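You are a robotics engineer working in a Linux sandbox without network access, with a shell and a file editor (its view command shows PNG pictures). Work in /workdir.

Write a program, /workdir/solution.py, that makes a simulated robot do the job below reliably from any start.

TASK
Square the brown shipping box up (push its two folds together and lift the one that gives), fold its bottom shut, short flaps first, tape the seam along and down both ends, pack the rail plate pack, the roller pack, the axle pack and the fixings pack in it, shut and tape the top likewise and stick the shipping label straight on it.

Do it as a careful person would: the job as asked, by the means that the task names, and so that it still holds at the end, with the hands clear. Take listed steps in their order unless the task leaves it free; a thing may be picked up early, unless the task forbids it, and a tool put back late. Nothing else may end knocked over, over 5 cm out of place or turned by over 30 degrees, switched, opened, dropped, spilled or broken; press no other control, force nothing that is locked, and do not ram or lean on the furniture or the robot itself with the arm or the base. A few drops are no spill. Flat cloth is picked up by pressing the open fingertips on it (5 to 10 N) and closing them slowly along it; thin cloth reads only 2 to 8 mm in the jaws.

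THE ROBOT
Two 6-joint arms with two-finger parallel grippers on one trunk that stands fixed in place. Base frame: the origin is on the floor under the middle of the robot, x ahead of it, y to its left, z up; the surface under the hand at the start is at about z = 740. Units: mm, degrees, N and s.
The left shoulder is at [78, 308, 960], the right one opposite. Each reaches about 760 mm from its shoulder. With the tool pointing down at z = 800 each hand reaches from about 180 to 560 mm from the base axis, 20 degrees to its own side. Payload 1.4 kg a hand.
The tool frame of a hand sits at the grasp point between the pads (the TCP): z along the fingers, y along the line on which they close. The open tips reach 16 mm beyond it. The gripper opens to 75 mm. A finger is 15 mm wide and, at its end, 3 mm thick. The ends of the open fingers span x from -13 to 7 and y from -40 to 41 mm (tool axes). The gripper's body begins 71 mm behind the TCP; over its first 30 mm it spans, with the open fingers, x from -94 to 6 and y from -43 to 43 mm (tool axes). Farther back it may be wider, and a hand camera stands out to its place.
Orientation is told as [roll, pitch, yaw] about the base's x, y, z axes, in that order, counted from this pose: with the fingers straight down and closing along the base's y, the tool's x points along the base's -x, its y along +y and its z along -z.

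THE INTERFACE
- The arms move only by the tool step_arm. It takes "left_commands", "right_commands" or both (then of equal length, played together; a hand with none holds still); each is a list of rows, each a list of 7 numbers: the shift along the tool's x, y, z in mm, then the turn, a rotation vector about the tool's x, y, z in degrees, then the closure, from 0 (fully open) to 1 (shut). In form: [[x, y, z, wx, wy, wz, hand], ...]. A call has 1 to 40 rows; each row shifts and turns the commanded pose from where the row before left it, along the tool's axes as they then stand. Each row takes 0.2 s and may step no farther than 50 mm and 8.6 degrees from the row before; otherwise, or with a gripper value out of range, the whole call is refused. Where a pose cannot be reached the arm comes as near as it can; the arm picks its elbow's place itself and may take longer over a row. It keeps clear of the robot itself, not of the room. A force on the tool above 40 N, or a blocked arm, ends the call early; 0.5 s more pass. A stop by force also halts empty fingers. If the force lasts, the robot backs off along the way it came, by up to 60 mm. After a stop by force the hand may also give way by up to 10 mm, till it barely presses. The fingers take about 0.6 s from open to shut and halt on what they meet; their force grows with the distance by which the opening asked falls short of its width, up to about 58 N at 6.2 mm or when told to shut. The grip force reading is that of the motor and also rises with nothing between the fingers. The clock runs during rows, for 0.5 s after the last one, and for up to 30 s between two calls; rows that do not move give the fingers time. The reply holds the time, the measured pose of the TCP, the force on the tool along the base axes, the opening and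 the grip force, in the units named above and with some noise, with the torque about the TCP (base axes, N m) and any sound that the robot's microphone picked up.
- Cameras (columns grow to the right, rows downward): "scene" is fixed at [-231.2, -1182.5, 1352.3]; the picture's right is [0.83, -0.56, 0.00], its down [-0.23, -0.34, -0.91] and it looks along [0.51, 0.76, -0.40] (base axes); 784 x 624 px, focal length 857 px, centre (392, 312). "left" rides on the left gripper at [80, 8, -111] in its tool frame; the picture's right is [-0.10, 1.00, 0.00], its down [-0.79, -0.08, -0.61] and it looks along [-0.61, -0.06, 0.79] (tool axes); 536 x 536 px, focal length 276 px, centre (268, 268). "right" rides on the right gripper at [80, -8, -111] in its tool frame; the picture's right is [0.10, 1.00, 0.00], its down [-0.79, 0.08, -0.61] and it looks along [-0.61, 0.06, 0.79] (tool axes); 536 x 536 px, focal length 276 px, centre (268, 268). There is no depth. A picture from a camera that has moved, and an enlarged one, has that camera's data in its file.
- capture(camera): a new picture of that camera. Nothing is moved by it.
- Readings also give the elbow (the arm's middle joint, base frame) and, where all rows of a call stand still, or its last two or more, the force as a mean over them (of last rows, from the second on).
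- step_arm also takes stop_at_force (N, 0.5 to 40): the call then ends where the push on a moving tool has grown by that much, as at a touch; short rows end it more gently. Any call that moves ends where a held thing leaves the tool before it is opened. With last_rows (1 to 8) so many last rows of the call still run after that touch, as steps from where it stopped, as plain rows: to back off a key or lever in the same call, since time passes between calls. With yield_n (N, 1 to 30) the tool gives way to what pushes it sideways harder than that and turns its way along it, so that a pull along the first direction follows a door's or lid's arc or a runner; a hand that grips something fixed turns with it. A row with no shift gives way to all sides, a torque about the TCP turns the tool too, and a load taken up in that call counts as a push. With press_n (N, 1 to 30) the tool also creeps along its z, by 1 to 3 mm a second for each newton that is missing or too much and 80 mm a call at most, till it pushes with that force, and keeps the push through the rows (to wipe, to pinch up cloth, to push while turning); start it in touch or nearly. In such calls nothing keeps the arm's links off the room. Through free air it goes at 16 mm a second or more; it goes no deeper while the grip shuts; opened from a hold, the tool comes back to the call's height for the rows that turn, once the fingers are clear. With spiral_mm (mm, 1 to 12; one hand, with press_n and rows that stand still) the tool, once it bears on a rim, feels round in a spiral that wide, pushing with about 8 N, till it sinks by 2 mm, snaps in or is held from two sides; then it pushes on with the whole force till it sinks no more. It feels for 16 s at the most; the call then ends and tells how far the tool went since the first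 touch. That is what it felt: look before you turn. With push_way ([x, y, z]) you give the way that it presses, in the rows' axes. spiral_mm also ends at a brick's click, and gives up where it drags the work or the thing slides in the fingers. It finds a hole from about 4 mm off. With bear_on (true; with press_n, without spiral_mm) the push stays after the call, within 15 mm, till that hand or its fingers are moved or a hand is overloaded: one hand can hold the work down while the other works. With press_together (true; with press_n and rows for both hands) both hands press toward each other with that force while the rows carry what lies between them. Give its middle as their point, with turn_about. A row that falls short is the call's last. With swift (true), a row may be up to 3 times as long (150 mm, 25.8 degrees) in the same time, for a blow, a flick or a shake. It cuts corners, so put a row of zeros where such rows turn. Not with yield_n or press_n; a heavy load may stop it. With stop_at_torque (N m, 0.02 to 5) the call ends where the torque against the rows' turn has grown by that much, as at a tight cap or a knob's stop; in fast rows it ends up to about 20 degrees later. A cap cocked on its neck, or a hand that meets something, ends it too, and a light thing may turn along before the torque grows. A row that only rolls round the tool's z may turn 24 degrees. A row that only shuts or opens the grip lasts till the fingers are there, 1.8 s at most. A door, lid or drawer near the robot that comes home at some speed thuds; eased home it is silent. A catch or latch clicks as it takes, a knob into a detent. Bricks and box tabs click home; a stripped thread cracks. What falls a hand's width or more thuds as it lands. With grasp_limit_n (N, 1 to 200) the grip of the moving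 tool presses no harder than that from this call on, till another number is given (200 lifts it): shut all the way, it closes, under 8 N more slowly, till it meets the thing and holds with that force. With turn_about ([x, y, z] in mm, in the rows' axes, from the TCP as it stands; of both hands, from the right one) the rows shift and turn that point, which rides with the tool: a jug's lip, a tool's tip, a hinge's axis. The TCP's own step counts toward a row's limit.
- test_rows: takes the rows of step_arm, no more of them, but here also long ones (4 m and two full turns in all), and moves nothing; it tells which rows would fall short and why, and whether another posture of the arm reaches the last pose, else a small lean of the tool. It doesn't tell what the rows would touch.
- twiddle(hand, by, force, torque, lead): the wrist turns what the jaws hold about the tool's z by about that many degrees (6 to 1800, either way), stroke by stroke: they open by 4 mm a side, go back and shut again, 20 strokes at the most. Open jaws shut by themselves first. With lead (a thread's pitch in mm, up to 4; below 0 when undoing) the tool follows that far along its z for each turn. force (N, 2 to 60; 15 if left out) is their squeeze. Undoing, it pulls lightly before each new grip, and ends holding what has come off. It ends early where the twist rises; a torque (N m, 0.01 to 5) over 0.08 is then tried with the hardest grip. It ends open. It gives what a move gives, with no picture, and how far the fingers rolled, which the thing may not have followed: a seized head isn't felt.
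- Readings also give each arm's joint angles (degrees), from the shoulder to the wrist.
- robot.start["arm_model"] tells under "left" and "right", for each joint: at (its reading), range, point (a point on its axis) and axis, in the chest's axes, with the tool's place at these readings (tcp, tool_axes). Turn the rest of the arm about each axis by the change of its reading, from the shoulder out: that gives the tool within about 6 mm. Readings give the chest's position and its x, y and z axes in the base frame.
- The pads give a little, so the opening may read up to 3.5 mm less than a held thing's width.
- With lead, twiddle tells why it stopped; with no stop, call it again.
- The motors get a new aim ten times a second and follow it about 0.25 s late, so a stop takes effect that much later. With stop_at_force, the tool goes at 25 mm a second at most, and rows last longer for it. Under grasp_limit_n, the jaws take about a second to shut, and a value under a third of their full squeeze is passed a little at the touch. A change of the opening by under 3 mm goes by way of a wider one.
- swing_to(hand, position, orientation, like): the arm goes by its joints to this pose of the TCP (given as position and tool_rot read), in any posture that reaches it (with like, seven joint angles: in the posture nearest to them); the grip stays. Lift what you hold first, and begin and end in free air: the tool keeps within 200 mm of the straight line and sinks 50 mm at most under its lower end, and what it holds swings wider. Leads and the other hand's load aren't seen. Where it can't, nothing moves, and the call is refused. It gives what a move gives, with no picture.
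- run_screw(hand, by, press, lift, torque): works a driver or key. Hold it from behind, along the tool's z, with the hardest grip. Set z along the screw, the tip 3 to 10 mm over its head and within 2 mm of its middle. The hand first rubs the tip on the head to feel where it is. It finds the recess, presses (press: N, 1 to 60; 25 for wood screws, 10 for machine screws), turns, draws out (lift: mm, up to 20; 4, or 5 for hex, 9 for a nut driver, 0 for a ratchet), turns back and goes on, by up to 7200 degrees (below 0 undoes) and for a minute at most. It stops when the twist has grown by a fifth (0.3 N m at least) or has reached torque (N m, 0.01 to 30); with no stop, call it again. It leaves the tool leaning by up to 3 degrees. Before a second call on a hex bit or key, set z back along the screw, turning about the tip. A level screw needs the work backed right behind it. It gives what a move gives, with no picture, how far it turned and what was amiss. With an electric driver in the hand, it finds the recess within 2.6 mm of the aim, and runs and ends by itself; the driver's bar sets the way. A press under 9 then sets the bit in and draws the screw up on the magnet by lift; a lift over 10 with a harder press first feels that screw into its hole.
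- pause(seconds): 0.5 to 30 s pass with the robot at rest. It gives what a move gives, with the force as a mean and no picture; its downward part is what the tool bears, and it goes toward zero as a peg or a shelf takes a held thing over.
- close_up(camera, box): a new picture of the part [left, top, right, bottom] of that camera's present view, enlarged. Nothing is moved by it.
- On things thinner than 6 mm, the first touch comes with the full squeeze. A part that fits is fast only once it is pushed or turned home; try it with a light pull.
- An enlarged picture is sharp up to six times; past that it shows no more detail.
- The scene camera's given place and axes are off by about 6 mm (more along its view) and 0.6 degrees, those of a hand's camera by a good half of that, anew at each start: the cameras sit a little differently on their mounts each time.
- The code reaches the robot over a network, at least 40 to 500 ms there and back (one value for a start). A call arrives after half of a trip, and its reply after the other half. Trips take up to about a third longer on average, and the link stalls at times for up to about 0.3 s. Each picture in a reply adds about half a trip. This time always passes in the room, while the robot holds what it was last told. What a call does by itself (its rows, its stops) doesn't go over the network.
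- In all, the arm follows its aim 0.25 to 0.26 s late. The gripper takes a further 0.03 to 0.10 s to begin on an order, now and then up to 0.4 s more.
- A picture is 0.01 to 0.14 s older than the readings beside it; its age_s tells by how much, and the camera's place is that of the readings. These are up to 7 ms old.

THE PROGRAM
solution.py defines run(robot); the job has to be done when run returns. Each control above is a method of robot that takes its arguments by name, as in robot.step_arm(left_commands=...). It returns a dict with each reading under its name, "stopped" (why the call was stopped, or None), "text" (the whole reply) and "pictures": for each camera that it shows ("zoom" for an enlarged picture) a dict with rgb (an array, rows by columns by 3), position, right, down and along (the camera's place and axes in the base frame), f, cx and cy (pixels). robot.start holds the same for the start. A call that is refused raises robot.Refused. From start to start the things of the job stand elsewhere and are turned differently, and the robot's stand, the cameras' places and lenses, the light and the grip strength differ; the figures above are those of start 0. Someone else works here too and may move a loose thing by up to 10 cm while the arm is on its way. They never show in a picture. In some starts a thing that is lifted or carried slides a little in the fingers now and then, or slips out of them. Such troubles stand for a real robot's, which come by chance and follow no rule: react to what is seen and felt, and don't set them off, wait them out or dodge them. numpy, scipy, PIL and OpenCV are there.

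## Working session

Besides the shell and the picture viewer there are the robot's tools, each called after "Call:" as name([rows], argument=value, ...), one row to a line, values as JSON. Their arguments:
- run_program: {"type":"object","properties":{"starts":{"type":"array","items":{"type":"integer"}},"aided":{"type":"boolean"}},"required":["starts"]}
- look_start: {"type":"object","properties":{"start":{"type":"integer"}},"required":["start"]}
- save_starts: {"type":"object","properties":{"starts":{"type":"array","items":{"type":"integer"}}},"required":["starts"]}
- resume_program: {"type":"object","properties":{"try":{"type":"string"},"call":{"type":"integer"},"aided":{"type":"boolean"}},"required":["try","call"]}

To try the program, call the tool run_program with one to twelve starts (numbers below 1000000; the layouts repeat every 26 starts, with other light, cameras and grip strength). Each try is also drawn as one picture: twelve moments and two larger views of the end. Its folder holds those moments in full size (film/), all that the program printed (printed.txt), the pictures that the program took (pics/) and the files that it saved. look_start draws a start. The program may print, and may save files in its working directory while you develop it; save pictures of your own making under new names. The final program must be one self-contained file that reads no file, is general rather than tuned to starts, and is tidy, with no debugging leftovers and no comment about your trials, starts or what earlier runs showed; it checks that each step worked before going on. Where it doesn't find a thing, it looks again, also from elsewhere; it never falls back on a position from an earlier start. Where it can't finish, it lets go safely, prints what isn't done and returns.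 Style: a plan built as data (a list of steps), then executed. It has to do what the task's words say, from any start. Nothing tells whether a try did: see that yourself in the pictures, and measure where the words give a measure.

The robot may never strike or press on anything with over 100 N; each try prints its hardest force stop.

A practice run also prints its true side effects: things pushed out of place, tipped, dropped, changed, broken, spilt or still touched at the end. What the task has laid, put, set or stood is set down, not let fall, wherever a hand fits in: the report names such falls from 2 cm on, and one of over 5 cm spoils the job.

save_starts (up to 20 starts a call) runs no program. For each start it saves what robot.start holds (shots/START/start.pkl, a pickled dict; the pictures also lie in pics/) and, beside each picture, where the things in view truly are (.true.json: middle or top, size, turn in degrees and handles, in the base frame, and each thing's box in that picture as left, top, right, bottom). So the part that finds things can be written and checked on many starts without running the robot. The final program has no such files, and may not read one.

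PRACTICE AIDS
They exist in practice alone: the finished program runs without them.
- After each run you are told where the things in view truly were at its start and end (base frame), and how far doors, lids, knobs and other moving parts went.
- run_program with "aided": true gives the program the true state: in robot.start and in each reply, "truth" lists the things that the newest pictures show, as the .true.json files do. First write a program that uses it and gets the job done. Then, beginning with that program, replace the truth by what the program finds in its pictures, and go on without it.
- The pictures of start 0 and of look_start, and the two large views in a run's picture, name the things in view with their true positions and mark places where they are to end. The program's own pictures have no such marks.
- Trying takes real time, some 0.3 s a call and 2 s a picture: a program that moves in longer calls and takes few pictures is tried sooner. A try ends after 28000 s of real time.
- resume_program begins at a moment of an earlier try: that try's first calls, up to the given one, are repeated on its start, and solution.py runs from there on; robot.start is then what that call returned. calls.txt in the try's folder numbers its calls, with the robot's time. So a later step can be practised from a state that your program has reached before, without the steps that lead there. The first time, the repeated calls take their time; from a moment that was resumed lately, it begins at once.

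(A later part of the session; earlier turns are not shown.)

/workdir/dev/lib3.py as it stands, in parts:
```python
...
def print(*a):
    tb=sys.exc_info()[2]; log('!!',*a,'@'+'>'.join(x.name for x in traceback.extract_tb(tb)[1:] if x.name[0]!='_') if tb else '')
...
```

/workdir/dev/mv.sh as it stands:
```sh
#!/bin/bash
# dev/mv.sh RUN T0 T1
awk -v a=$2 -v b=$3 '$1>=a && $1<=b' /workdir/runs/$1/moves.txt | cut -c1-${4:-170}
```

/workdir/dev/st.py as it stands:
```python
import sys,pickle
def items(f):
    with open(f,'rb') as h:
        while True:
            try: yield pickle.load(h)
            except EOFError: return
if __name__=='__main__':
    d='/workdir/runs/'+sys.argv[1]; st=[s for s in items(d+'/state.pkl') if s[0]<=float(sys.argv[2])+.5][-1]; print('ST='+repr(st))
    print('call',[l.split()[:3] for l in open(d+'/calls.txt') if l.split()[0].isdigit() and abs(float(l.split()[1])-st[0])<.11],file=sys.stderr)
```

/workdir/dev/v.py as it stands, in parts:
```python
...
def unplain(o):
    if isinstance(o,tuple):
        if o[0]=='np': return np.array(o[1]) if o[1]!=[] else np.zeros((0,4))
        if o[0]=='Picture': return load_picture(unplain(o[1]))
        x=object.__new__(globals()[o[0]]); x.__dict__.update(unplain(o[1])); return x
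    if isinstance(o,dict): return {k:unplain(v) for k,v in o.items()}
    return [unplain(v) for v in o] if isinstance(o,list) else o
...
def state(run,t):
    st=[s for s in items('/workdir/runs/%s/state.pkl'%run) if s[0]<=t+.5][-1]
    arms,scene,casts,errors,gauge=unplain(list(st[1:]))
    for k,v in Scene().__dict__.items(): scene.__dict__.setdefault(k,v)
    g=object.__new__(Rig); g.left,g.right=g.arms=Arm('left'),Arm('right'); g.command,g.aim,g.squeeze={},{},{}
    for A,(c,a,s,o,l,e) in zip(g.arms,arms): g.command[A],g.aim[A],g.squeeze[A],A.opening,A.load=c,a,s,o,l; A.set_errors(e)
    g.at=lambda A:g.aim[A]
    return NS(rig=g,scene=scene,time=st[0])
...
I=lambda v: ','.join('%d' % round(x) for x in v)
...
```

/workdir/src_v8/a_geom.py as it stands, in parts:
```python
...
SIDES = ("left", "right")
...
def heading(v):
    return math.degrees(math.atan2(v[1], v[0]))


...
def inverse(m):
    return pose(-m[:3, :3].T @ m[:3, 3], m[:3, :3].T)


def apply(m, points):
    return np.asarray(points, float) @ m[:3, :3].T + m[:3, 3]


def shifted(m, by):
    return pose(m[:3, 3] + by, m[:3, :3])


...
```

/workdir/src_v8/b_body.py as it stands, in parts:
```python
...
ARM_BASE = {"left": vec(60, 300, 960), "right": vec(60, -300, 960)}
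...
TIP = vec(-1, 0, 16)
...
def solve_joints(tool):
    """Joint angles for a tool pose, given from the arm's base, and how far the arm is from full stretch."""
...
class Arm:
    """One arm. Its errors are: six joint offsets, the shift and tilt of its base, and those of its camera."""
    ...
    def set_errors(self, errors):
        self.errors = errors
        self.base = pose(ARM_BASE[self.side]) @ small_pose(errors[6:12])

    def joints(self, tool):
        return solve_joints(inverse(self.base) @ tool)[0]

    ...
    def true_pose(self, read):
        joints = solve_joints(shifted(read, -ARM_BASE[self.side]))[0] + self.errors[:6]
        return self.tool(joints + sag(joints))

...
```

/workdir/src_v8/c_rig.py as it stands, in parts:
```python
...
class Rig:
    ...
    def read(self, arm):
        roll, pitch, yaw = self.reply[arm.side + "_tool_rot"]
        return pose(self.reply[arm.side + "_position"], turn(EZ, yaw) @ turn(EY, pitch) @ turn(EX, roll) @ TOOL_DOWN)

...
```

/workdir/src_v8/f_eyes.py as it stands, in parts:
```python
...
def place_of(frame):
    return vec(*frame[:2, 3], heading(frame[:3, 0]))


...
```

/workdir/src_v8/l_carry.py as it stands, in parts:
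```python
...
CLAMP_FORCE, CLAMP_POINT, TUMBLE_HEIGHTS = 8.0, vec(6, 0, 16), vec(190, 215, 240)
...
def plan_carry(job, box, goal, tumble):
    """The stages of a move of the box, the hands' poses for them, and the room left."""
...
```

```bash
cd /workdir && ls runs/066_start60/film; cat runs/066_start60/printed.txt | tail; grep -h 'carry_box L' runs/06[136]_start*/moves.txt | awk '{print}' | head -0; for d in runs/06[36]_start*; do echo "$(basename $d): $(grep -m2 'carry_box L' $d/moves.txt | cut -d' ' -f3-10 | tr '\n' '|' | cut -c1-150)"; done; dev/mv.sh 066_start60 225 290 200 | cut -c1-150
```

```text
00_0s.png
01_36s.png
02_115s.png
03_167s.png
04_275s.png
05_345s.png
06_432s.png
07_493s.png
08_541s.png
09_566s.png
10_612s.png
11_640s.png
063_start54: L -124,1,92 F-8,-2,0 R 126,2,87 F7,1,-2 | W89|L -226,-3,190 F-6,1,0 R 10,-76,185 F5,-5,-1 | W86|
063_start55: L -125,0,93 F-8,-1,0 R 127,0,84 F5,-1,-1 | W88|L -292,56,115 F-4,2,-4 R -68,-42,110 F6,-3,2 | W110|
063_start56: L -123,0,93 F-7,-2,2 R 126,2,86 F7,1,0 | W89|L -197,52,192 F-5,-1,0 R 50,38,185 F6,-1,0 | W85|
063_start57: L -120,-2,94 F-7,-1,0 R 125,3,85 F7,1,-2 | W88|L -307,-53,214 F-5,0,-1 R -61,-64,210 F5,0,0 | W85|
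063_start58: L -120,0,97 F-7,-2,0 R 124,2,82 F7,1,-1 | W87|L -314,-100,201 F0,3,-1 R -96,-93,207 F1,3,2 | W92|
063_start69: L -122,-3,92 F-9,-4,2 R 124,1,84 F7,0,-1 | W89|L -202,-27,187 F-6,1,0 R 42,-58,186 F5,-3,-1 | W85|
063_start70: L -122,-1,94 F-7,-1,0 R 124,0,84 F7,0,-1 | W89|L -267,5,217 F-3,-4,-1 R -21,3,209 F5,-1,-1 | W85|
063_start72: L -121,-3,98 F-7,1,1 R 124,3,83 F7,1,0 | W88|L -397,-108,190 F-5,3,-1 R -150,-116,184 F5,-2,-1 | W81|
063_start73: L -124,-1,93 F-8,0,-1 R 125,-2,84 F7,0,0 | W91|L -209,34,112 F-4,4,1 R 1,-96,112 F5,-2,0 | W101|
063_start75: L -122,0,94 F-8,-1,1 R 126,0,84 F9,1,-1 | W87|L -353,-6,199 F0,2,-2 R -130,-29,194 F2,0,0 | W114|
063_start90: L -124,-1,95 F-8,0,0 R 125,0,83 F8,0,0 | W89|L -226,-58,111 F-5,3,-2 R 19,-103,106 F6,-1,-1 | W96|
063_start93: L -121,-5,88 F-6,1,-1 R 124,4,89 F7,0,2 | W89|L -154,-91,186 F-7,4,-1 R 91,-67,186 F7,0,-2 | W88|
066_start17: 
066_start2: 
066_start59: 
066_start60: L -124,-2,95 F-7,-2,-1 R 125,0,84 F8,2,0 | W85|L -342,-15,199 F0,-1,0 R -126,-56,197 F2,2,0 | W60|
066_start61: L -119,-4,96 F-7,1,0 R 126,1,84 F6,0,-1 | W89|L -306,-125,192 F-4,-1,-1 R -64,-69,183 F5,1,-1 | W85|
066_start62: L -120,-3,93 F-6,-2,2 R 124,2,86 F8,0,-1 | W89|L -205,-111,189 F-6,1,-1 R 39,-75,185 F6,3,-1 | W86|
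066_start63: L -121,-2,94 F-8,1,1 R 126,2,87 F7,0,-1 | W89|L -269,-73,183 F-7,2,0 R -22,-65,185 F6,-3,0 | W85|
066_start65: L -119,-3,90 F-5,0,0 R 125,3,88 F6,0,-1 | W90|L -168,-125,190 F-4,-2,-1 R 72,-65,185 F5,-1,0 | W88|
066_start66: L -121,-3,95 F-8,-3,-2 R 123,2,84 F4,-2,1 | W88|L -254,-94,191 F-5,-1,0 R -8,-99,184 F5,-1,0 | W83|
066_start68: L -124,1,93 F-8,-1,1 R 126,4,83 F6,0,0 | t0/0/0/?|L -293,63,191 F-5,0,0 R -56,-8,184 F4,-5,-1 | W85|
066_start71: 
066_start74: L -123,-2,94 F-8,-1,0 R 124,1,83 F6,-1,0 | W89|L -312,-74,190 F-6,2,-1 R -64,-84,183 F6,0,-1 | W84|
225 squeeze L -124,-1,3 F-18,-1,8 R 277,9,28 F17,2,1 | W11 t0/0/0/? 417,-316,760,-83
232 squeeze L -127,-1,2 F-7,-2,7 R 234,5,118 F5,1,0 | W45 413,-292,804,-83
235 squeeze L -128,-1,2 F-3,0,4 R 99,3,151 F1,1,0 | W98 405,-223,830,-83
238 squeeze L -128,-1,2 F-3,0,3 R 116,8,152 F2,3,2 | b0/0/?/0 t0/0/?/0 399,-224,830,-86
240 squeeze L -128,-1,2 F-3,0,3 R 132,0,134 F0,-2,2 | t0/0/?/1 403,-223,829,-84
242 square_bo L -124,-3,12 F2,3,-4 | W100 402,-225,833,-83
243 square_bo L -89,-3,24 F-2,-1,0 R 161,-2,131 F0,-2,1 | W106 405,-256,840,-84
245 square_bo R 116,-6,121 F0,0,1 | W112 404,-247,836,-84
247 square_bo L -160,0,56 F2,2,-2 R 93,-7,112 F1,1,2 | W115 b0/0/0/? t0/0/0/? 401,-236,820,-82
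250 travel L -534,11,344 F0,0,-1 | b?/0/0/0 t?/0/0/1
254 square_bo R 43,-8,76 F1,-1,1 | W135 395,-196,804,-81
280 square_bo R 224,-8,183 F0,-1,0 | W94 404,-248,828,-81
280   box 2 T0 408,-252,-82 s-5 0,0,0,0 err 4,-4,-1 q0.89/3.4 W94 b?/0/0/0 t?/0/0/1
280 == turn_box 1 (577)
290 travel L -167,2,91 F-3,-1,1 | b0/0/0/? t0/0/0/1
```

```bash
cd /workdir && for d in 063_start58 063_start75; do echo "## $d"; grep -m1 -B2 -A9 'carry_box L' runs/$d/moves.txt | cut -c1-150; done; python3 - <<'E'
import glob,re,os,math
n=0
for d in sorted(glob.glob('runs/0[56]*_start*')):
    if not os.path.exists(d+'/moves.txt') or d<'runs/059': continue
    L=[l for l in open(d+'/moves.txt') if ' carry_box L' in l]
    out=[]
    for i in range(len(L)):
        w=L[i].split(); a=[float(x) for x in w[3].split(',')]; b=[float(x) for x in w[6].split(',')]
        if i%4==1:
            f=[float(x) for x in w[7][1:].split(',')]
            out.append('%d/%d%s'%(math.dist(a,b),math.hypot(*f),'T' if a[2]>170 else '')); n+=1
    print(os.path.basename(d),*out)
print(n)
E
```

```text
## 063_start58
266 travel R 168,5,85 F0,0,0 | t0/0/0/? 488,-229,829,-88
266   box 2 T0 488,-231,-91 s-1 0,0,0,0 err 0,-2,-3 q0.87/10.0 W91 b0/0/0/0 t0/0/0/0
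269 carry_box L -120,0,97 F-7,-2,0 R 124,2,82 F7,1,-1 | W87 t0/0/0/0 487,-231,829,-88
275 carry_box L -314,-100,201 F0,3,-1 R -96,-93,207 F1,3,2 | W92 t0/0/0/? 445,-85,829,-99
277 carry_box L -316,-101,148 F0,0,0 R -105,-93,166 F-1,2,4 | W127 b1/0/0/0 434,-90,811,-95
279 carry_box L -374,-95,136 F0,-1,1 R -50,-94,149 F-3,0,5 | W135 t?/0/0/0 431,-155,804,-96
279   box 2 NONE q0.32/11.0 []
279   box 3 NONE q0.31/4.4 []
286 travel L -273,-46,343 F0,0,0 | t?/0/0/?
290 travel R 413,-52,342 F0,0,-1 | W94 425,-224,828,-96
290   box 3 T0 427,-223,-97 s-3 0,0,0,0 err 2,1,-1 q0.97/1.8 W94 b1/0/0/0 t?/0/0/0
290 !! Trouble: the box has not arrived @turn_box>carry_box
## 063_start75
328 travel R 167,1,85 F-1,0,1 
328   box 2 T0 373,-255,-80 s0 0,0,0,0 err 3,-1,0 q0.95/3.1 W88 b0/0/0/0 t0/0/0/?
331 carry_box L -122,0,94 F-8,-1,1 R 126,0,84 F9,1,-1 | W87 b0/0/0/? 373,-255,829,-79
337 carry_box L -353,-6,199 F0,2,-2 R -130,-29,194 F2,0,0 | W114 301,-24,874,-91
340 carry_box L -360,-2,97 F-10,2,0 R -137,-24,122 F9,-3,11 | W135 306,-30,822,-92
342 carry_box L -407,-4,86 F0,0,0 R -76,-23,87 F1,-1,3 | W110 b0/0/?/0 306,-54,824,-91
342   box 2 T0 320,-48,-87 s4 0,0,0,0 err 14,6,4 q0.83/9.2 W110 b0/0/?/0 t0/0/0/1
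344 travel L -167,-2,88 F-1,0,0 | W109 t0/0/?/1
346 travel R 166,4,85 F0,-1,1 | W91 b0/0/?/? t0/0/0/1 306,-81,829,-91
346   box 2 T0 318,-60,-92 s2 0,0,0,0 err 12,21,-1 q0.97/8.6 W91 b0/0/?/0 t0/0/0/1
349 carry_box L -121,-2,94 F-7,0,0 R 125,1,87 F6,2,0 | W90 b0/0/0/? t0/0/0/? 301,-60,829,-93
356 carry_box L -162,25,192 F-6,-2,-2 R 85,29,184 F6,3,-1 | W88 r80 340,-19,937,-89
059_start32
060_start30 246/5T
060_start36 248/6T 249/4 245/8 247/5T 246/6 248/4
060_start37 248/6T 250/5
060_start38 246/8 249/7T
060_start40 246/5T 249/4 249/6 248/5T 248/5
060_start41 247/6T 248/3
060_start52 245/7 246/5T 252/3 249/7 247/7T 247/5 252/5
060_start53 247/7T 252/4 248/6 247/4T 247/7 251/4
061_start43 245/8T 248/4 244/10 241/6 246/5T 245/6 244/5
061_start44 248/6T 250/5 248/2 248/5 251/6 250/3T 249/4 250/3
061_start45 248/8T 250/4 249/7 247/5T 249/6 250/4
061_start46
061_start47 247/5T 249/3 248/6 247/5T 247/4
061_start49
061_start50 247/5T 250/5 248/6 247/4T 247/6 251/5
061_start51 247/4T 249/3 249/5 247/4T 248/5 251/5 251/6
061_start64 249/7T 249/3 246/7 249/7 249/6T 249/5 250/5 250/4
061_start67 247/6T 249/3 244/7 246/7T 246/7 245/4
062_start2
063_start54 247/7T 251/5 246/9 248/9
063_start55 244/7 249/4T 252/4 249/8 248/5T 249/5 251/4 252/6
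063_start56 247/6T 250/4 248/5T 249/6 249/5
063_start57 246/5T 249/3 248/7 248/6T 248/5 250/3
063_start58 218/3T 246/6T 248/4 247/6 247/6T 247/8 250/4
063_start69 245/5T 250/8 246/7 246/7T 247/5 250/4
063_start70 246/5T 249/6 249/3 248/7 247/5T 246/4 248/4
063_start72 247/5T 249/4
063_start73 246/5 247/4T 250/7 248/7 248/5T 248/4 247/7 249/4
063_start75 224/2T 247/6T 249/4 247/7 246/9T 248/7 249/4 251/5
063_start90 249/6
063_start93 246/7T 248/3 242/5 246/6T 246/6 245/4
064_start17
064_start2
064_start4
065_start17
065_start2
065_start4
066_start17
066_start2
066_start59
066_start60 219/2T
066_start61 248/5T 250/3 250/5 248/6 247/7T 246/7 250/5 252/6
066_start62 246/6T 249/2 249/7 248/5T 249/6 249/4
066_start63 247/6T 251/4 244/10T 244/9T 244/9T 245/9 243/10T 245/8T
066_start65 247/5T 249/3 248/6 248/6T 247/7 249/8
066_start66 246/5T 249/4 248/6 247/5T 248/5 249/5
066_start68 247/6T 252/5 251/2 249/8 248/5T 248/6
066_start71
066_start74 248/6T 249/6 250/7 248/5T 249/5 250/3
199
```

```bash
cd /workdir && cat > tmp/s4.py <<'E'
exec(open('dev/v.py').read())
import re,sys
for d in sorted(glob.glob('runs/06[136]_start*')):
    run=os.path.basename(d)
    L=[l.split() for l in open(d+'/moves.txt') if ' carry_box L' in l]
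    if not L: continue
    k=0
    while k+1<len(L) and float(L[k+1][3].split(',')[2])<170: k+=4
    if k+1>=len(L): continue
    out=[]
    for w in L[k:k+2]:
        t=float(w[0]); sts=[s for s in items(d+'/state.pkl') if abs(s[0]-t)<=.5]
        arms,scene,*_=unplain(list(sts[-1][1:])); F=scene.box.frame
        if w is L[k]: out.append(I(place_of(F))+'>'+I(place_of(scene.box_home))); G=F
        else: G=scene.box_home
        tips=[]
        for a,s in zip(arms,SIDES):
            A=Arm(s); A.set_errors(a[5]); T=A.true_pose(a[0]); q=solve_joints(shifted(a[0],-ARM_BASE[s]))[0]
            tips.append(apply(inverse(G),apply(T,TIP))); out.append(s[0]+' q'+I(q))
        out.append('sep%d'%(tips[1][0]-tips[0][0]))
    a=[float(x) for x in L[k+1][3].split(',')]; b=[float(x) for x in L[k+1][6].split(',')]
    print(run[1:3],run[9:],'BAD' if math.dist(a,b)<235 else 'ok ',*out)
E
python3 tmp/s4.py
```

```text
61 43 ok  521,-84,-74>449,-60,-92 l q-19,36,110,-16,-39,-51 r q-8,65,92,-39,77,70 sep197 l q-14,28,94,29,-53,-26 r q-5,40,83,77,51,78 sep209
61 44 ok  343,-186,-91>350,-20,-92 l q-36,31,119,-17,-38,-48 r q-42,35,136,24,70,13 sep212 l q-11,9,113,38,-54,-16 r q-1,23,107,80,52,91 sep222
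61 45 ok  494,-171,-88>397,-20,-92 l q-27,48,85,3,-42,-51 r q-22,50,115,-25,74,60 sep200 l q-9,18,108,32,-53,-26 r q0,31,98,72,53,89 sep217
61 47 ok  458,-81,-62>397,-20,-92 l q-23,27,134,-33,-29,-78 r q-7,63,76,40,77,23 sep203 l q-8,26,100,44,-57,-26 r q-1,33,96,77,53,88 sep218
61 50 ok  391,-156,-70>365,-20,-92 l q-38,23,135,-36,-20,-71 r q-21,55,93,55,68,12 sep203 l q-10,14,113,33,-53,-19 r q0,34,98,85,52,91 sep221
61 51 ok  394,-217,-89>365,-20,-92 l q-36,39,105,-14,-40,-48 r q-38,44,117,31,72,19 sep207 l q-9,14,113,32,-58,-14 r q-2,30,103,78,53,92 sep220
61 64 ok  447,-262,-83>335,-20,-92 l q-42,41,102,-27,-22,-57 r q-35,66,74,64,77,1 sep201 l q-10,-7,126,24,-54,-22 r q-2,17,107,80,53,91 sep224
61 67 ok  524,-68,-97>453,-20,-92 l q-13,57,69,31,-52,-41 r q-7,58,119,-69,61,92 sep200 l q-8,27,97,33,-52,-41 r q-1,42,86,72,59,90 sep212
63 54 ok  430,-114,-73>365,-20,-92 l q-26,27,128,-28,-37,-65 r q-14,54,103,6,78,42 sep205 l q-9,16,112,34,-58,-23 r q-1,31,100,78,52,87 sep220
63 55 ok  315,-95,-90>335,-20,-92 l q-25,23,134,-14,-49,-37 r q-25,35,154,-25,75,43 sep225 l q-10,9,115,39,-56,-15 r q-3,22,114,76,57,86 sep227
63 56 ok  320,-99,-88>365,-20,-92 l q-26,19,139,-23,-43,-50 r q-25,33,153,-24,73,46 sep221 l q-9,14,114,30,-55,-24 r q-1,29,105,74,53,90 sep221
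63 57 ok  427,-205,-88>365,-20,-92 l q-34,40,102,-13,-40,-45 r q-32,49,111,21,78,25 sep206 l q-10,10,112,35,-56,-13 r q-2,25,103,78,55,90 sep221
63 58 BAD 488,-231,-91>397,-20,-92 l q-33,55,72,6,-42,-50 r q-31,52,102,10,76,44 sep200 l q-9,19,108,33,-54,-20 r q-1,34,96,76,54,93 sep218
63 69 ok  497,-97,-83>449,-20,-92 l q-18,42,100,-3,-48,-48 r q-11,57,114,-53,71,74 sep203 l q-8,31,91,40,-57,-23 r q0,39,84,73,52,86 sep211
63 70 ok  342,-168,-90>350,-20,-92 l q-34,29,122,-18,-38,-47 r q-38,34,139,15,70,20 sep213 l q-10,10,112,38,-54,-16 r q-1,24,105,81,51,90 sep222
63 72 ok  516,-293,-89>401,-20,-92 l q-39,61,64,-2,-30,-70 r q-35,65,76,31,80,23 sep196 l q-9,15,116,20,-52,-37 r q0,29,100,67,52,89 sep219
63 73 ok  397,-22,-95>401,-20,-92 l q-8,39,106,26,-58,-19 r q-4,47,148,-75,67,87 sep221 l q-8,25,102,40,-57,-24 r q-3,37,102,76,65,83 sep221
63 75 BAD 373,-255,-80>320,-20,-84 l q-46,35,111,-23,-21,-63 r q-37,41,103,55,48,30 sep192 l q-13,-4,134,19,-48,-28 r q3,-11,144,20,43,87 sep219
63 93 ok  524,-62,-97>453,-20,-92 l q-13,58,67,32,-53,-36 r q-6,59,118,-72,61,92 sep199 l q-8,27,97,32,-52,-37 r q-2,42,87,71,59,89 sep212
66 60 BAD 412,-244,-82>350,-20,-92 l q-39,42,105,-20,-33,-79 r q-30,42,98,51,46,38 sep197 l q-9,17,113,39,-57,-29 r q7,-10,142,18,34,94 sep218
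66 61 ok  407,-227,-105>365,-20,-92 l q-35,55,72,16,-48,-35 r q-41,38,138,-13,73,42 sep206 l q-10,13,115,28,-53,-20 r q-1,29,106,73,54,88 sep222
66 62 ok  439,-120,-100>365,-20,-92 l q-22,45,91,14,-50,-30 r q-20,43,142,-53,71,74 sep211 l q-10,10,120,25,-51,-25 r q-3,30,108,74,60,86 sep223
66 63 ok  509,-171,-93>449,-20,-92 l q-26,58,68,15,-49,-40 r q-21,56,117,-58,71,77 sep197 l q-9,31,90,39,-57,-19 r q1,38,86,71,51,89 sep210
66 65 ok  468,-94,-105>393,-20,-92 l q-18,57,68,33,-57,-18 r q-13,50,140,-74,62,91 sep208 l q-9,15,114,23,-54,-26 r q-2,36,102,72,62,87 sep222
66 66 ok  490,-153,-90>397,-20,-92 l q-24,52,81,9,-50,-44 r q-20,51,109,-6,73,52 sep204 l q-9,22,104,36,-58,-21 r q-2,34,101,73,56,88 sep220
66 68 ok  411,-199,-74>393,-20,-92 l q-40,30,122,-36,-22,-65 r q-27,61,84,61,73,-1 sep203 l q-10,18,108,29,-56,-15 r q-1,33,95,76,52,91 sep217
66 74 ok  443,-210,-89>365,-20,-92 l q-33,45,93,-6,-39,-48 r q-31,46,114,13,74,32 sep205 l q-10,14,115,30,-54,-18 r q-1,28,105,74,53,89 sep221
```

```bash
cd /workdir && cat > tmp/s5.py <<'E'
exec(open('dev/v.py').read())
import re,sys
for d in sorted(glob.glob('runs/06[136]_start*')):
    run=os.path.basename(d)
    L=[l.split() for l in open(d+'/moves.txt') if ' carry_box L' in l]
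    out=[]
    for k in range(0,len(L)-3,4):
        t=float(L[k+3][0]); sts=[s for s in items(d+'/state.pkl') if abs(s[0]-t)<=.5]
        arms,scene,*_=unplain(list(sts[0][1:]))
        if len(scene.doubts)<2 or scene.doubts[0].turns==scene.doubts[1].turns: continue
        R=scene.box_home[:3,:3].T; z=R@arms[1][1][:3,2]; zl=R@arms[0][1][:3,2]
        a=[float(x) for x in L[k+1][3].split(',')]; b=[float(x) for x in L[k+1][6].split(',')]
        out.append('T%d%s c%d s%d l%d,%d'%(scene.box.turns,'BAD' if math.dist(a,b)<235 else '',math.degrees(math.acos(-z[0])),heading((z[1],-z[2]))-90,heading((-zl[2],zl[0])),heading((-zl[2],zl[1]))))
    if out: print(run[1:3],run[9:],' | '.join(out))
E
python3 tmp/s5.py
```

```text
61 43 T0 c41 s9 l51,14 | T1 c35 s9 l51,14 | T2 c40 s19 l54,13
61 44 T0 c42 s31 l52,13 | T1 c31 s28 l51,14 | T2 c34 s41 l51,12
61 45 T0 c41 s21 l50,14 | T1 c39 s21 l52,12 | T2 c42 s31 l52,12
61 47 T0 c41 s25 l52,7 | T1 c39 s21 l51,14
61 50 T0 c41 s33 l50,11 | T1 c41 s22 l52,12 | T2 c41 s31 l51,14
61 51 T0 c41 s30 l52,13 | T1 c32 s21 l51,12 | T2 c32 s35 l52,12
61 64 T0 c42 s19 l53,28 | T1 c35 s20 l51,12 | T2 c36 s32 l52,10
61 67 T0 c31 s13 l49,20 | T1 c35 s13 l51,14 | T2 c40 s23 l52,10
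63 54 T0 c42 s20 l51,7
63 55 T0 c34 s27 l51,7 | T1 c36 s25 l52,12 | T2 c30 s35 l51,14
63 56 T0 c38 s27 l51,14 | T1 c41 s35 l52,19 | T2 c38 s33 l49,33
63 57 T0 c39 s23 l52,13 | T1 c41 s21 l52,13 | T2 c41 s30 l51,12
63 58 T0BAD c40 s25 l51,11 | T0 c31 s28 l52,5 | T1 c38 s20 l54,12 | T2 c42 s31 l54,12
63 69 T0 c41 s13 l52,11 | T1 c36 s13 l51,14 | T2 c41 s24 l51,14
63 70 T0 c42 s31 l52,13 | T1 c36 s23 l52,10 | T2 c28 s30 l51,14
63 72 T0 c42 s15 l52,21
63 73 T0 c26 s29 l52,11 | T1 c39 s21 l52,10 | T2 c40 s21 l54,13
63 75 T0 c36 s24 l52,9 | T1 c37 s22 l51,12 | T2 c41 s33 l51,14
63 93 T0 c31 s11 l50,20 | T1 c32 s13 l51,11 | T2 c32 s23 l51,14
66 61 T0 c38 s27 l51,14 | T1 c35 s23 l51,11 | T2 c28 s35 l51,14
66 62 T0 c33 s27 l52,18 | T1 c37 s24 l54,13 | T2 c41 s33 l54,13
66 63 T0 c40 s11 l54,13
66 65 T0 c28 s25 l53,17 | T1 c37 s20 l52,12 | T2 c41 s29 l54,13
66 66 T0 c33 s26 l53,10 | T1 c40 s22 l52,10 | T2 c42 s31 l51,14
66 68 T0 c42 s22 l52,13 | T1 c37 s19 l52,12 | T2 c41 s29 l51,14
66 74 T0 c41 s27 l52,12 | T1 c32 s23 l54,13 | T2 c33 s36 l54,13
```

```bash
cd /workdir && cat > tmp/s6.py <<'E'
exec(open('dev/v.py').read())
for run,t in (('066_start60',305),('063_start75',337),('063_start58',275),('063_start72',None),('061_start64',None)):
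    if t is None:
        L=[l.split() for l in open('runs/'+run+'/moves.txt') if ' carry_box L' in l]; t=float(L[1][0])
    job=state(run,t); scene=job.scene; g=job.rig
    R=scene.box_home[:3,:3].T; z=R@g.aim[g.right][:3,2]
    print(run,'pressed cone',round(math.degrees(math.acos(-z[0]))),'sweep',round(heading((z[1],-z[2]))-90))
    stages,hands,room=plan_carry(job,scene.box,scene.box_home,True)
    print('room',room)
    for st in stages:
        h=hands(st); p=hands(st,0,CLAMP_FORCE); z=st[0][:3,:3].T@h[g.right][:3,2]
        print('  ',I(st[0][:3,3]),'c%d s%d'%(math.degrees(math.acos(-z[0])),heading((z[1],-z[2]))),*['%s > %s lead %s'%(I(A.joints(h[A])),I(A.joints(p[A])),I(st[0][:3,:3].T@(apply(p[A],TIP)-apply(h[A],TIP)))) for A in g.arms],sep=' | ')
E
python3 tmp/s6.py
```

```text
066_start60 pressed cone 53 sweep -30
room 1.490789563805015
   | 412,-244,828 | c42 s30 | -38,42,108,-17,-30,-74 > -40,41,107,-22,-31,-75 lead 23,-2,29 | -36,60,85,54,68,6 > -34,60,86,58,69,6 lead -23,-5,1
   | 412,-244,930 | c42 s30 | -38,29,102,3,-30,-74 > -40,29,101,-2,-32,-75 lead 21,-4,24 | -36,47,82,69,68,6 > -34,47,83,73,69,6 lead -21,-3,3
   | 401,-207,930 | c41 s45 | -34,25,108,4,-34,-69 > -36,25,107,-1,-36,-70 lead 20,-4,22 | -32,38,93,61,60,25 > -29,39,94,65,62,25 lead -22,-6,6
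   | 391,-170,930 | c42 s60 | -30,21,112,6,-39,-63 > -31,21,112,2,-41,-64 lead 18,-4,19 | -26,33,98,60,53,40 > -24,33,99,64,56,40 lead -21,-7,8
   | 381,-132,930 | c42 s75 | -25,18,116,10,-43,-56 > -26,18,115,7,-45,-57 lead 17,-4,16 | -21,30,101,63,48,54 > -19,30,102,66,51,54 lead -20,-7,10
   | 371,-95,930 | c42 s90 | -19,16,118,17,-47,-48 > -21,16,117,14,-50,-49 lead 16,-5,14 | -15,29,102,68,45,67 > -13,29,102,70,49,67 lead -18,-5,10
   | 360,-57,930 | c42 s105 | -14,15,118,25,-50,-38 > -15,15,118,23,-54,-39 lead 15,-6,13 | -9,31,102,73,45,79 > -7,31,102,74,49,79 lead -16,-2,10
   | 350,-20,930 | c42 s120 | -7,15,117,36,-53,-26 > -9,15,116,35,-57,-27 lead 16,-6,13 | -2,33,101,79,48,89 > -1,33,101,79,52,89 lead -15,1,10
   | 350,-20,876 | c42 s120 | -7,21,122,23,-53,-26 > -9,21,122,23,-57,-27 lead 16,-6,13 | -2,40,105,69,48,89 > -1,40,105,69,52,89 lead -14,1,10
063_start75 pressed cone 49 sweep -31
room 1.7512226520387966
   | 373,-255,828 | c42 s31 | -45,37,116,-23,-21,-63 > -46,36,114,-29,-22,-64 lead 28,0,37 | -42,57,89,67,65,-10 > -40,58,90,71,64,-10 lead -21,-7,3
   | 373,-255,930 | c42 s31 | -45,23,109,-2,-21,-63 > -46,23,108,-8,-22,-64 lead 24,-2,31 | -42,44,86,82,65,-10 > -40,45,87,86,64,-10 lead -19,-4,4
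   | 364,-216,930 | c42 s46 | -41,17,117,-3,-24,-59 > -42,17,116,-9,-26,-61 lead 23,-1,29 | -37,35,97,72,57,11 > -35,35,98,76,58,11 lead -20,-6,7
   | 355,-177,930 | c41 s61 | -37,12,124,-3,-28,-56 > -38,12,123,-8,-30,-57 lead 21,0,27 | -30,30,102,69,51,29 > -29,30,103,73,52,29 lead -20,-7,9
   | 346,-138,930 | c42 s76 | -31,7,130,-1,-32,-51 > -33,6,129,-6,-34,-52 lead 20,0,24 | -23,27,105,70,45,44 > -22,27,105,74,48,44 lead -19,-7,11
   | 338,-98,930 | c41 s91 | -25,2,134,3,-37,-45 > -27,2,133,-1,-39,-46 lead 17,0,20 | -16,27,105,74,42,58 > -14,27,105,77,45,58 lead -17,-5,11
   | 329,-59,930 | c41 s106 | -18,-2,137,9,-42,-37 > -20,-2,136,6,-45,-39 lead 15,-2,17 | -9,29,103,79,42,70 > -7,29,104,81,45,70 lead -15,-2,11
   | 320,-20,930 | c42 s121 | -10,-4,138,17,-46,-27 > -12,-4,137,15,-50,-28 lead 14,-4,15 | -2,33,101,85,44,81 > 0,33,101,86,47,81 lead -14,1,9
   | 320,-20,876 | c42 s121 | -10,4,145,2,-46,-27 > -12,4,144,-1,-50,-29 lead 14,-2,15 | -2,39,105,75,43,81 > 0,39,105,76,47,81 lead -14,1,9
063_start58 pressed cone 37 sweep 27
room 22.61940098902062
   | 488,-231,828 | c41 s23 | -30,57,74,13,-39,-50 > -32,57,73,9,-42,-51 lead 29,-11,21 | -33,51,106,-2,72,45 > -30,51,107,0,75,45 lead -26,-10,2
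   | 488,-231,930 | c41 s23 | -30,49,64,30,-39,-50 > -32,49,64,26,-42,-51 lead 28,-14,17 | -33,35,104,15,72,46 > -30,35,105,17,75,46 lead -25,-8,4
   | 473,-196,930 | c41 s38 | -27,42,76,27,-41,-47 > -29,42,76,24,-44,-48 lead 26,-12,17 | -29,31,106,28,64,49 > -26,31,106,31,66,49 lead -24,-9,6
   | 458,-161,930 | c41 s53 | -24,36,86,26,-43,-43 > -26,36,85,23,-46,-44 lead 25,-10,16 | -24,28,106,38,56,56 > -22,28,106,41,60,56 lead -23,-9,7
   | 442,-125,930 | c41 s68 | -20,31,94,26,-45,-39 > -23,31,93,23,-48,-40 lead 23,-9,15 | -19,27,104,48,51,64 > -16,27,105,50,55,64 lead -21,-9,9
   | 427,-90,930 | c41 s83 | -17,27,100,28,-46,-34 > -19,27,99,26,-50,-35 lead 22,-9,14 | -13,28,102,58,48,73 > -11,28,102,59,51,73 lead -19,-7,10
   | 412,-55,930 | c41 s98 | -12,23,105,31,-48,-28 > -14,23,104,30,-53,-29 lead 20,-8,14 | -8,30,99,67,47,82 > -6,30,99,67,50,82 lead -18,-4,11
   | 397,-20,930 | c41 s113 | -7,20,108,36,-50,-20 > -9,20,108,36,-54,-22 lead 20,-8,13 | -2,34,96,75,48,90 > 0,34,96,75,52,90 lead -16,-1,10
   | 397,-20,876 | c41 s113 | -7,26,114,25,-50,-20 > -9,26,114,24,-54,-22 lead 20,-8,14 | -2,39,100,65,48,90 > 0,39,100,65,52,90 lead -16,-1,10
063_start72 pressed cone 39 sweep 18
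room 17.551761470201036
   | 516,-293,828 | c42 s18 | -36,63,66,0,-30,-54 > -38,62,65,-4,-33,-55 lead 30,-17,27 | -37,66,74,33,77,23 > -34,66,74,36,78,23 lead -28,-3,0
   | 516,-293,930 | c42 s18 | -35,55,58,17,-30,-54 > -38,54,57,12,-33,-55 lead 29,-19,21 | -37,53,72,46,77,24 > -34,54,73,49,78,24 lead -26,-1,3
   | 497,-247,930 | c42 s33 | -32,44,76,10,-33,-51 > -35,44,75,6,-36,-52 lead 27,-16,20 | -33,44,84,45,67,34 > -30,44,85,48,69,34 lead -26,-5,5
   | 478,-202,930 | c41 s48 | -29,36,89,7,-36,-47 > -31,36,88,4,-39,-49 lead 26,-14,19 | -28,37,92,48,59,45 > -26,37,93,51,62,45 lead -25,-7,7
   | 459,-156,930 | c42 s63 | -24,30,100,6,-40,-43 > -27,30,99,3,-43,-44 lead 24,-12,17 | -22,33,96,52,53,56 > -20,33,97,55,56,56 lead -23,-8,8
   | 439,-111,930 | c42 s78 | -19,24,108,8,-44,-38 > -22,24,107,5,-47,-39 lead 22,-11,15 | -16,30,98,58,48,68 > -14,30,99,60,52,68 lead -21,-7,10
   | 420,-65,930 | c41 s93 | -14,19,114,12,-48,-31 > -16,19,113,10,-51,-32 lead 20,-11,13 | -9,30,99,64,47,79 > -7,30,99,65,51,79 lead -18,-5,11
   | 401,-20,930 | c42 s108 | -7,15,117,19,-51,-21 > -9,15,117,18,-56,-22 lead 19,-11,12 | -2,31,99,70,48,90 > 0,31,99,70,52,90 lead -17,-2,11
   | 401,-20,876 | c41 s108 | -7,22,123,7,-51,-21 > -9,22,123,6,-56,-22 lead 19,-10,12 | -2,37,103,59,48,90 > 0,37,103,59,52,90 lead -17,-2,11
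061_start64 pressed cone 39 sweep 21
room 4.0557985044890525
   | 447,-262,828 | c42 s18 | -39,46,98,-12,-24,-57 > -41,45,96,-17,-26,-58 lead 28,-6,33 | -37,66,73,58,76,-3 > -35,66,74,61,76,-3 lead -24,-3,-2
   | 447,-262,980 | c42 s18 | -39,32,83,16,-24,-57 > -41,32,83,11,-26,-58 lead 25,-10,24 | -37,50,67,80,76,-2 > -34,50,68,83,76,-2 lead -21,0,3
   | 428,-222,980 | c42 s33 | -36,24,94,15,-28,-53 > -37,25,93,10,-30,-55 lead 24,-8,23 | -33,36,85,65,67,20 > -31,36,86,69,69,20 lead -22,-3,6
   | 409,-182,980 | c41 s48 | -32,18,102,15,-32,-49 > -33,18,101,10,-34,-50 lead 22,-7,21 | -29,28,95,63,59,35 > -27,28,95,66,61,35 lead -21,-6,8
   | 391,-141,980 | c41 s63 | -27,12,109,17,-36,-44 > -29,12,108,13,-39,-45 lead 20,-7,18 | -23,22,100,65,52,49 > -21,22,101,68,55,49 lead -20,-7,9
   | 372,-101,980 | c41 s78 | -22,7,114,21,-40,-37 > -24,7,113,18,-44,-38 lead 19,-7,16 | -17,18,103,68,48,63 > -15,18,104,71,51,63 lead -18,-6,10
   | 354,-60,980 | c42 s93 | -16,3,117,27,-45,-29 > -18,3,117,25,-49,-30 lead 17,-7,14 | -10,17,106,73,46,76 > -9,17,106,74,50,76 lead -15,-4,11
   | 335,-20,980 | c42 s108 | -9,1,119,37,-49,-18 > -11,1,119,35,-53,-19 lead 17,-8,13 | -3,17,107,77,47,88 > -2,17,107,77,51,88 lead -13,-1,11
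   | 335,-20,876 | c42 s108 | -9,12,133,11,-49,-18 > -11,12,133,10,-53,-19 lead 17,-7,14 | -3,28,118,54,47,88 > -2,28,118,55,51,88 lead -13,-1,11
```

```bash
cd /workdir && cat dev/longs.py; python3 dev/longs.py 063 066 | cut -c1-200; dev/mv.sh 066_start63 470 492 170
```

```text
import sys,glob,re,math
for d in sorted(sum([glob.glob('/workdir/runs/%s*'%a) for a in sys.argv[1:]],[])):
    L=open(d+'/moves.txt').read().splitlines()
    for i,l in enumerate(L):
        if '== fold_long' in l:
            ch=[];far=[];near=[]
            for m in L[i+1:]:
                if ' == ' in m: break
                if 'choose' in m: ch.append(' '.join(m.split()[3:]))
                k=re.search(r'push_long (\w) (\S+) F(\S+)',m)
                if k:
                    p=list(map(int,k.group(2).split(','))); f=list(map(int,k.group(3).split(',')))
                    (far if k.group(1)=='L' else near).append((p,f))
            def s(x):
                if not x: return '-'
                top=186 if x[0][0][2]>200 else 103
                return 'n%d F%d r%d-%d end%d,%d'%(len(x),max(math.hypot(*f) for p,f in x),*[g(math.hypot(abs(p[1])-85,p[2]-top) for p,f in x) for g in (min,max)],x[-1][0][1],x[-1][0][2]-top)
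            if len(ch)==3: print(d[-11:].replace('_start',':'),l.split()[0],'|',ch[0],s(far),'|',ch[2],s(near))
063:54 315 | 30 39,-4,-42,34,11,-12 n10 F7 r61-74 end24,7 | 25 3,28,-59,25,45,12 n12 F21 r30-65 end-49,6
063:55 319 | 30 40,-3,-42,34,11,-13 n10 F8 r62-69 end20,6 | 22 9,29,-63,29,45,15 n13 F12 r45-63 end-31,2
063:55 944 | 30 39,-4,-42,34,11,-12 n10 F8 r62-66 end21,5 | 26 13,26,-83,25,45,38 n10 F9 r49-64 end-36,7
063:56 291 | 30 41,-3,-42,34,11,-13 n10 F7 r63-67 end21,5 | 23 6,26,-70,28,45,24 n11 F8 r50-63 end-22,4
063:56 735 | 30 39,-4,-42,34,11,-12 - | 26 12,26,-83,25,45,38 -
063:56 756 | 30 39,-4,-42,34,11,-12 n10 F9 r61-65 end23,4 | 26 9,27,-76,24,35,13 n13 F17 r47-62 end-38,1
063:57 321 | 30 39,-4,-42,34,11,-12 n9 F8 r64-68 end21,9 | 24 9,28,-66,26,45,18 n12 F10 r47-64 end-37,5
063:57 785 | 30 39,-4,-42,34,11,-12 n10 F8 r60-66 end21,5 | 27 1,31,-75,24,45,32 n10 F13 r48-62 end-36,3
063:58 405 | 30 41,-4,-42,34,11,-14 n10 F8 r63-71 end21,7 | 23 7,29,-74,30,45,30 n12 F9 r46-62 end-28,2
063:58 907 | 30 39,-4,-42,34,11,-12 n10 F9 r61-66 end23,6 | 27 7,30,-76,24,35,14 n12 F8 r47-63 end-38,2
063:69 286 | 27 50,-14,-24,43,12,-25 n17 F9 r52-77 end27,9 | 29 8,28,-71,25,35,20 n9 F8 r53-62 end-33,11
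063:69 867 | 29 45,-4,-41,35,11,-13 n10 F8 r59-67 end19,6 | 27 5,27,-75,25,35,16 n10 F10 r48-62 end-36,1
063:70 413 | 30 42,-5,-44,34,11,-11 n10 F8 r62-68 end21,5 | 22 6,28,-73,26,45,23 n10 F7 r54-66 end-19,5
063:70 1146 | 30 39,-4,-42,34,11,-12 n11 F8 r55-64 end27,9 | 26 9,26,-76,25,35,14 n12 F12 r48-64 end-37,1
063:72 383 | 30 42,-3,-42,35,11,-12 n16 F7 r55-74 end28,9 | 25 9,29,-72,24,45,24 n10 F8 r52-63 end-33,5
063:73 327 | 29 45,-4,-42,33,11,-14 n16 F7 r51-69 end32,8 | 21 5,29,-62,29,45,15 n12 F9 r48-63 end-37,6
063:73 867 | 30 39,-4,-42,34,11,-12 n10 F9 r61-68 end21,6 | 26 9,27,-76,24,35,13 n10 F9 r48-63 end-37,1
063:75 416 | 30 39,-4,-43,34,11,-12 n10 F8 r62-69 end20,8 | 23 7,27,-72,28,45,26 n10 F8 r53-66 end-19,4
063:75 911 | 30 39,-4,-42,34,11,-12 n10 F9 r59-68 end20,7 | 26 2,31,-69,30,43,30 n13 F13 r45-63 end-39,2
063:93 317 | 25 49,-1,-22,41,11,-25 n16 F11 r48-75 end28,7 | 30 10,28,-74,24,35,21 n10 F8 r51-64 end-34,9
063:93 1363 | 26 48,-3,-23,45,12,-15 n10 F8 r60-74 end22,8 | 30 10,28,-74,24,35,21 n14 F32 r16-65 end-70,6
066:61 425 | 30 40,-4,-42,34,11,-13 n10 F6 r61-66 end21,5 | 22 2,28,-75,30,45,29 n12 F9 r51-64 end-33,2
066:61 1029 | 30 39,-4,-42,34,11,-12 n11 F9 r60-65 end24,4 | 24 11,28,-73,25,45,25 n13 F22 r49-64 end-35,1
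066:62 338 | 30 40,-4,-42,34,11,-13 n16 F8 r51-73 end28,9 | 22 0,28,-75,30,45,29 n9 F8 r53-71 end-14,6
066:62 1102 | 30 39,-4,-42,34,11,-12 n9 F8 r58-66 end21,11 | 26 10,26,-81,24,36,16 n10 F11 r52-63 end-33,2
066:63 344 | 27 53,-14,-23,41,7,-24 n11 F9 r57-70 end21,10 | 30 10,28,-74,24,35,21 n9 F8 r45-76 end-9,8
066:63 448 | 24 49,0,-21,43,6,-23 n7 F5 r61-67 end24,7 | 30 10,28,-74,24,35,21 n9 F8 r44-128 end-1,97
066:63 526 | 27 53,-14,-22,42,10,-26 n7 F4 r60-65 end25,8 | 30 9,28,-73,24,34,18 n10 F8 r44-121 end-13,98
066:63 619 | 27 53,-15,-22,43,7,-22 n7 F4 r59-67 end23,10 | 30 10,28,-74,24,35,21 n6 F6 r48-64 end-52,36
066:63 696 | 27 53,-15,-23,41,9,-25 n7 F5 r60-67 end23,10 | 30 10,28,-74,24,35,21 n10 F9 r46-117 end-20,98
066:63 780 | 26 48,-4,-23,40,8,-25 n7 F3 r62-67 end23,8 | 29 10,27,-75,25,35,21 n8 F9 r47-68 end-17,6
066:65 265 | 30 40,-4,-43,34,11,-13 n10 F7 r64-66 end21,5 | 21 4,25,-75,24,45,19 n9 F8 r59-63 end-26,9
066:65 739 | 30 39,-4,-42,34,11,-12 n10 F9 r60-65 end21,4 | 26 11,30,-72,24,45,26 n13 F10 r49-63 end-36,2
066:66 325 | 29 45,-4,-42,35,8,-12 n11 F8 r61-70 end24,6 | 26 10,30,-71,23,43,22 n10 F9 r54-64 end-26,3
066:66 794 | 30 39,-4,-42,34,11,-12 n10 F8 r60-64 end25,5 | 27 1,31,-75,24,45,32 n11 F15 r51-63 end-33,2
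066:68 294 | 30 41,-4,-44,34,12,-12 n10 F8 r61-69 end20,5 | 21 8,27,-62,30,45,14 n12 F9 r49-63 end-35,10
066:74 344 | 30 39,-4,-42,35,11,-12 n9 F7 r65-69 end20,9 | 24 12,28,-74,26,45,28 n12 F10 r47-64 end-38,8
066:74 841 | 30 39,-4,-42,34,11,-12 n10 F9 r61-65 end23,5 | 25 3,28,-59,25,45,12 n14 F24 r46-60 end-35,2
471 push_long L -14,24,208 F2,2,2 R -11,-90,174 F-1,1,-1 | b92/90/77/3
472 push_long L -14,23,200 F4,1,4 R -11,-90,173 F0,0,1 | b92/90/84/3
473 push_long L -15,24,193 F0,0,3 R -12,-91,171 F0,0,0 | b92/90/89/3
475 fold_long L -16,27,189 F1,0,11 R -10,-112,172 F-1,2,-1 | b92/90/90/3
478 travel R 5,-116,249 F-1,-1,-1 
480 push_long R 5,-95,249 F0,0,0 L -16,27,189 F1,0,11 
481 push_long R 10,-74,252 F0,-3,0 L -16,23,189 F1,2,10 | b92/90/90/7 t0/?/?/1 459,-148,876,-55
483 push_long R 9,-66,238 F-2,-4,0 L -16,31,189 F0,0,10 | b92/90/90/9 t0/?/?/-1 463,-146,876,-55
484 push_long R 8,-64,235 F-1,-6,1 L -16,30,188 F-4,1,8 | b92/90/90/13 465,-144,876,-55
485 push_long R 9,-60,231 F-1,-8,1 L -16,32,189 F-2,4,9 | b92/90/90/15 t0/0/?/-1 470,-140,876,-55
486 push_long R 10,-55,228 F0,-8,2 L -17,29,188 F-3,3,8 | b92/90/90/14 479,-135,876,-54
488 push_long R 9,-51,215 F1,-7,2 L -17,31,188 F2,4,8 | b92/90/90/12 488,-129,875,-51
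489 push_long R 13,-24,201 F0,-1,1 L -45,4,141 F1,1,2 | b116/90/77/4 t0/0/?/0 502,-89,876,-44
491 push_long R 12,-1,283 F-2,-1,-2 L -47,31,140 F-2,0,2 | b117/90/77/4 501,-87,876,-45
491 !! Trouble: the near flap does not fold @fold_long_flaps>push_long_flap
491 == let_go (1025)
```

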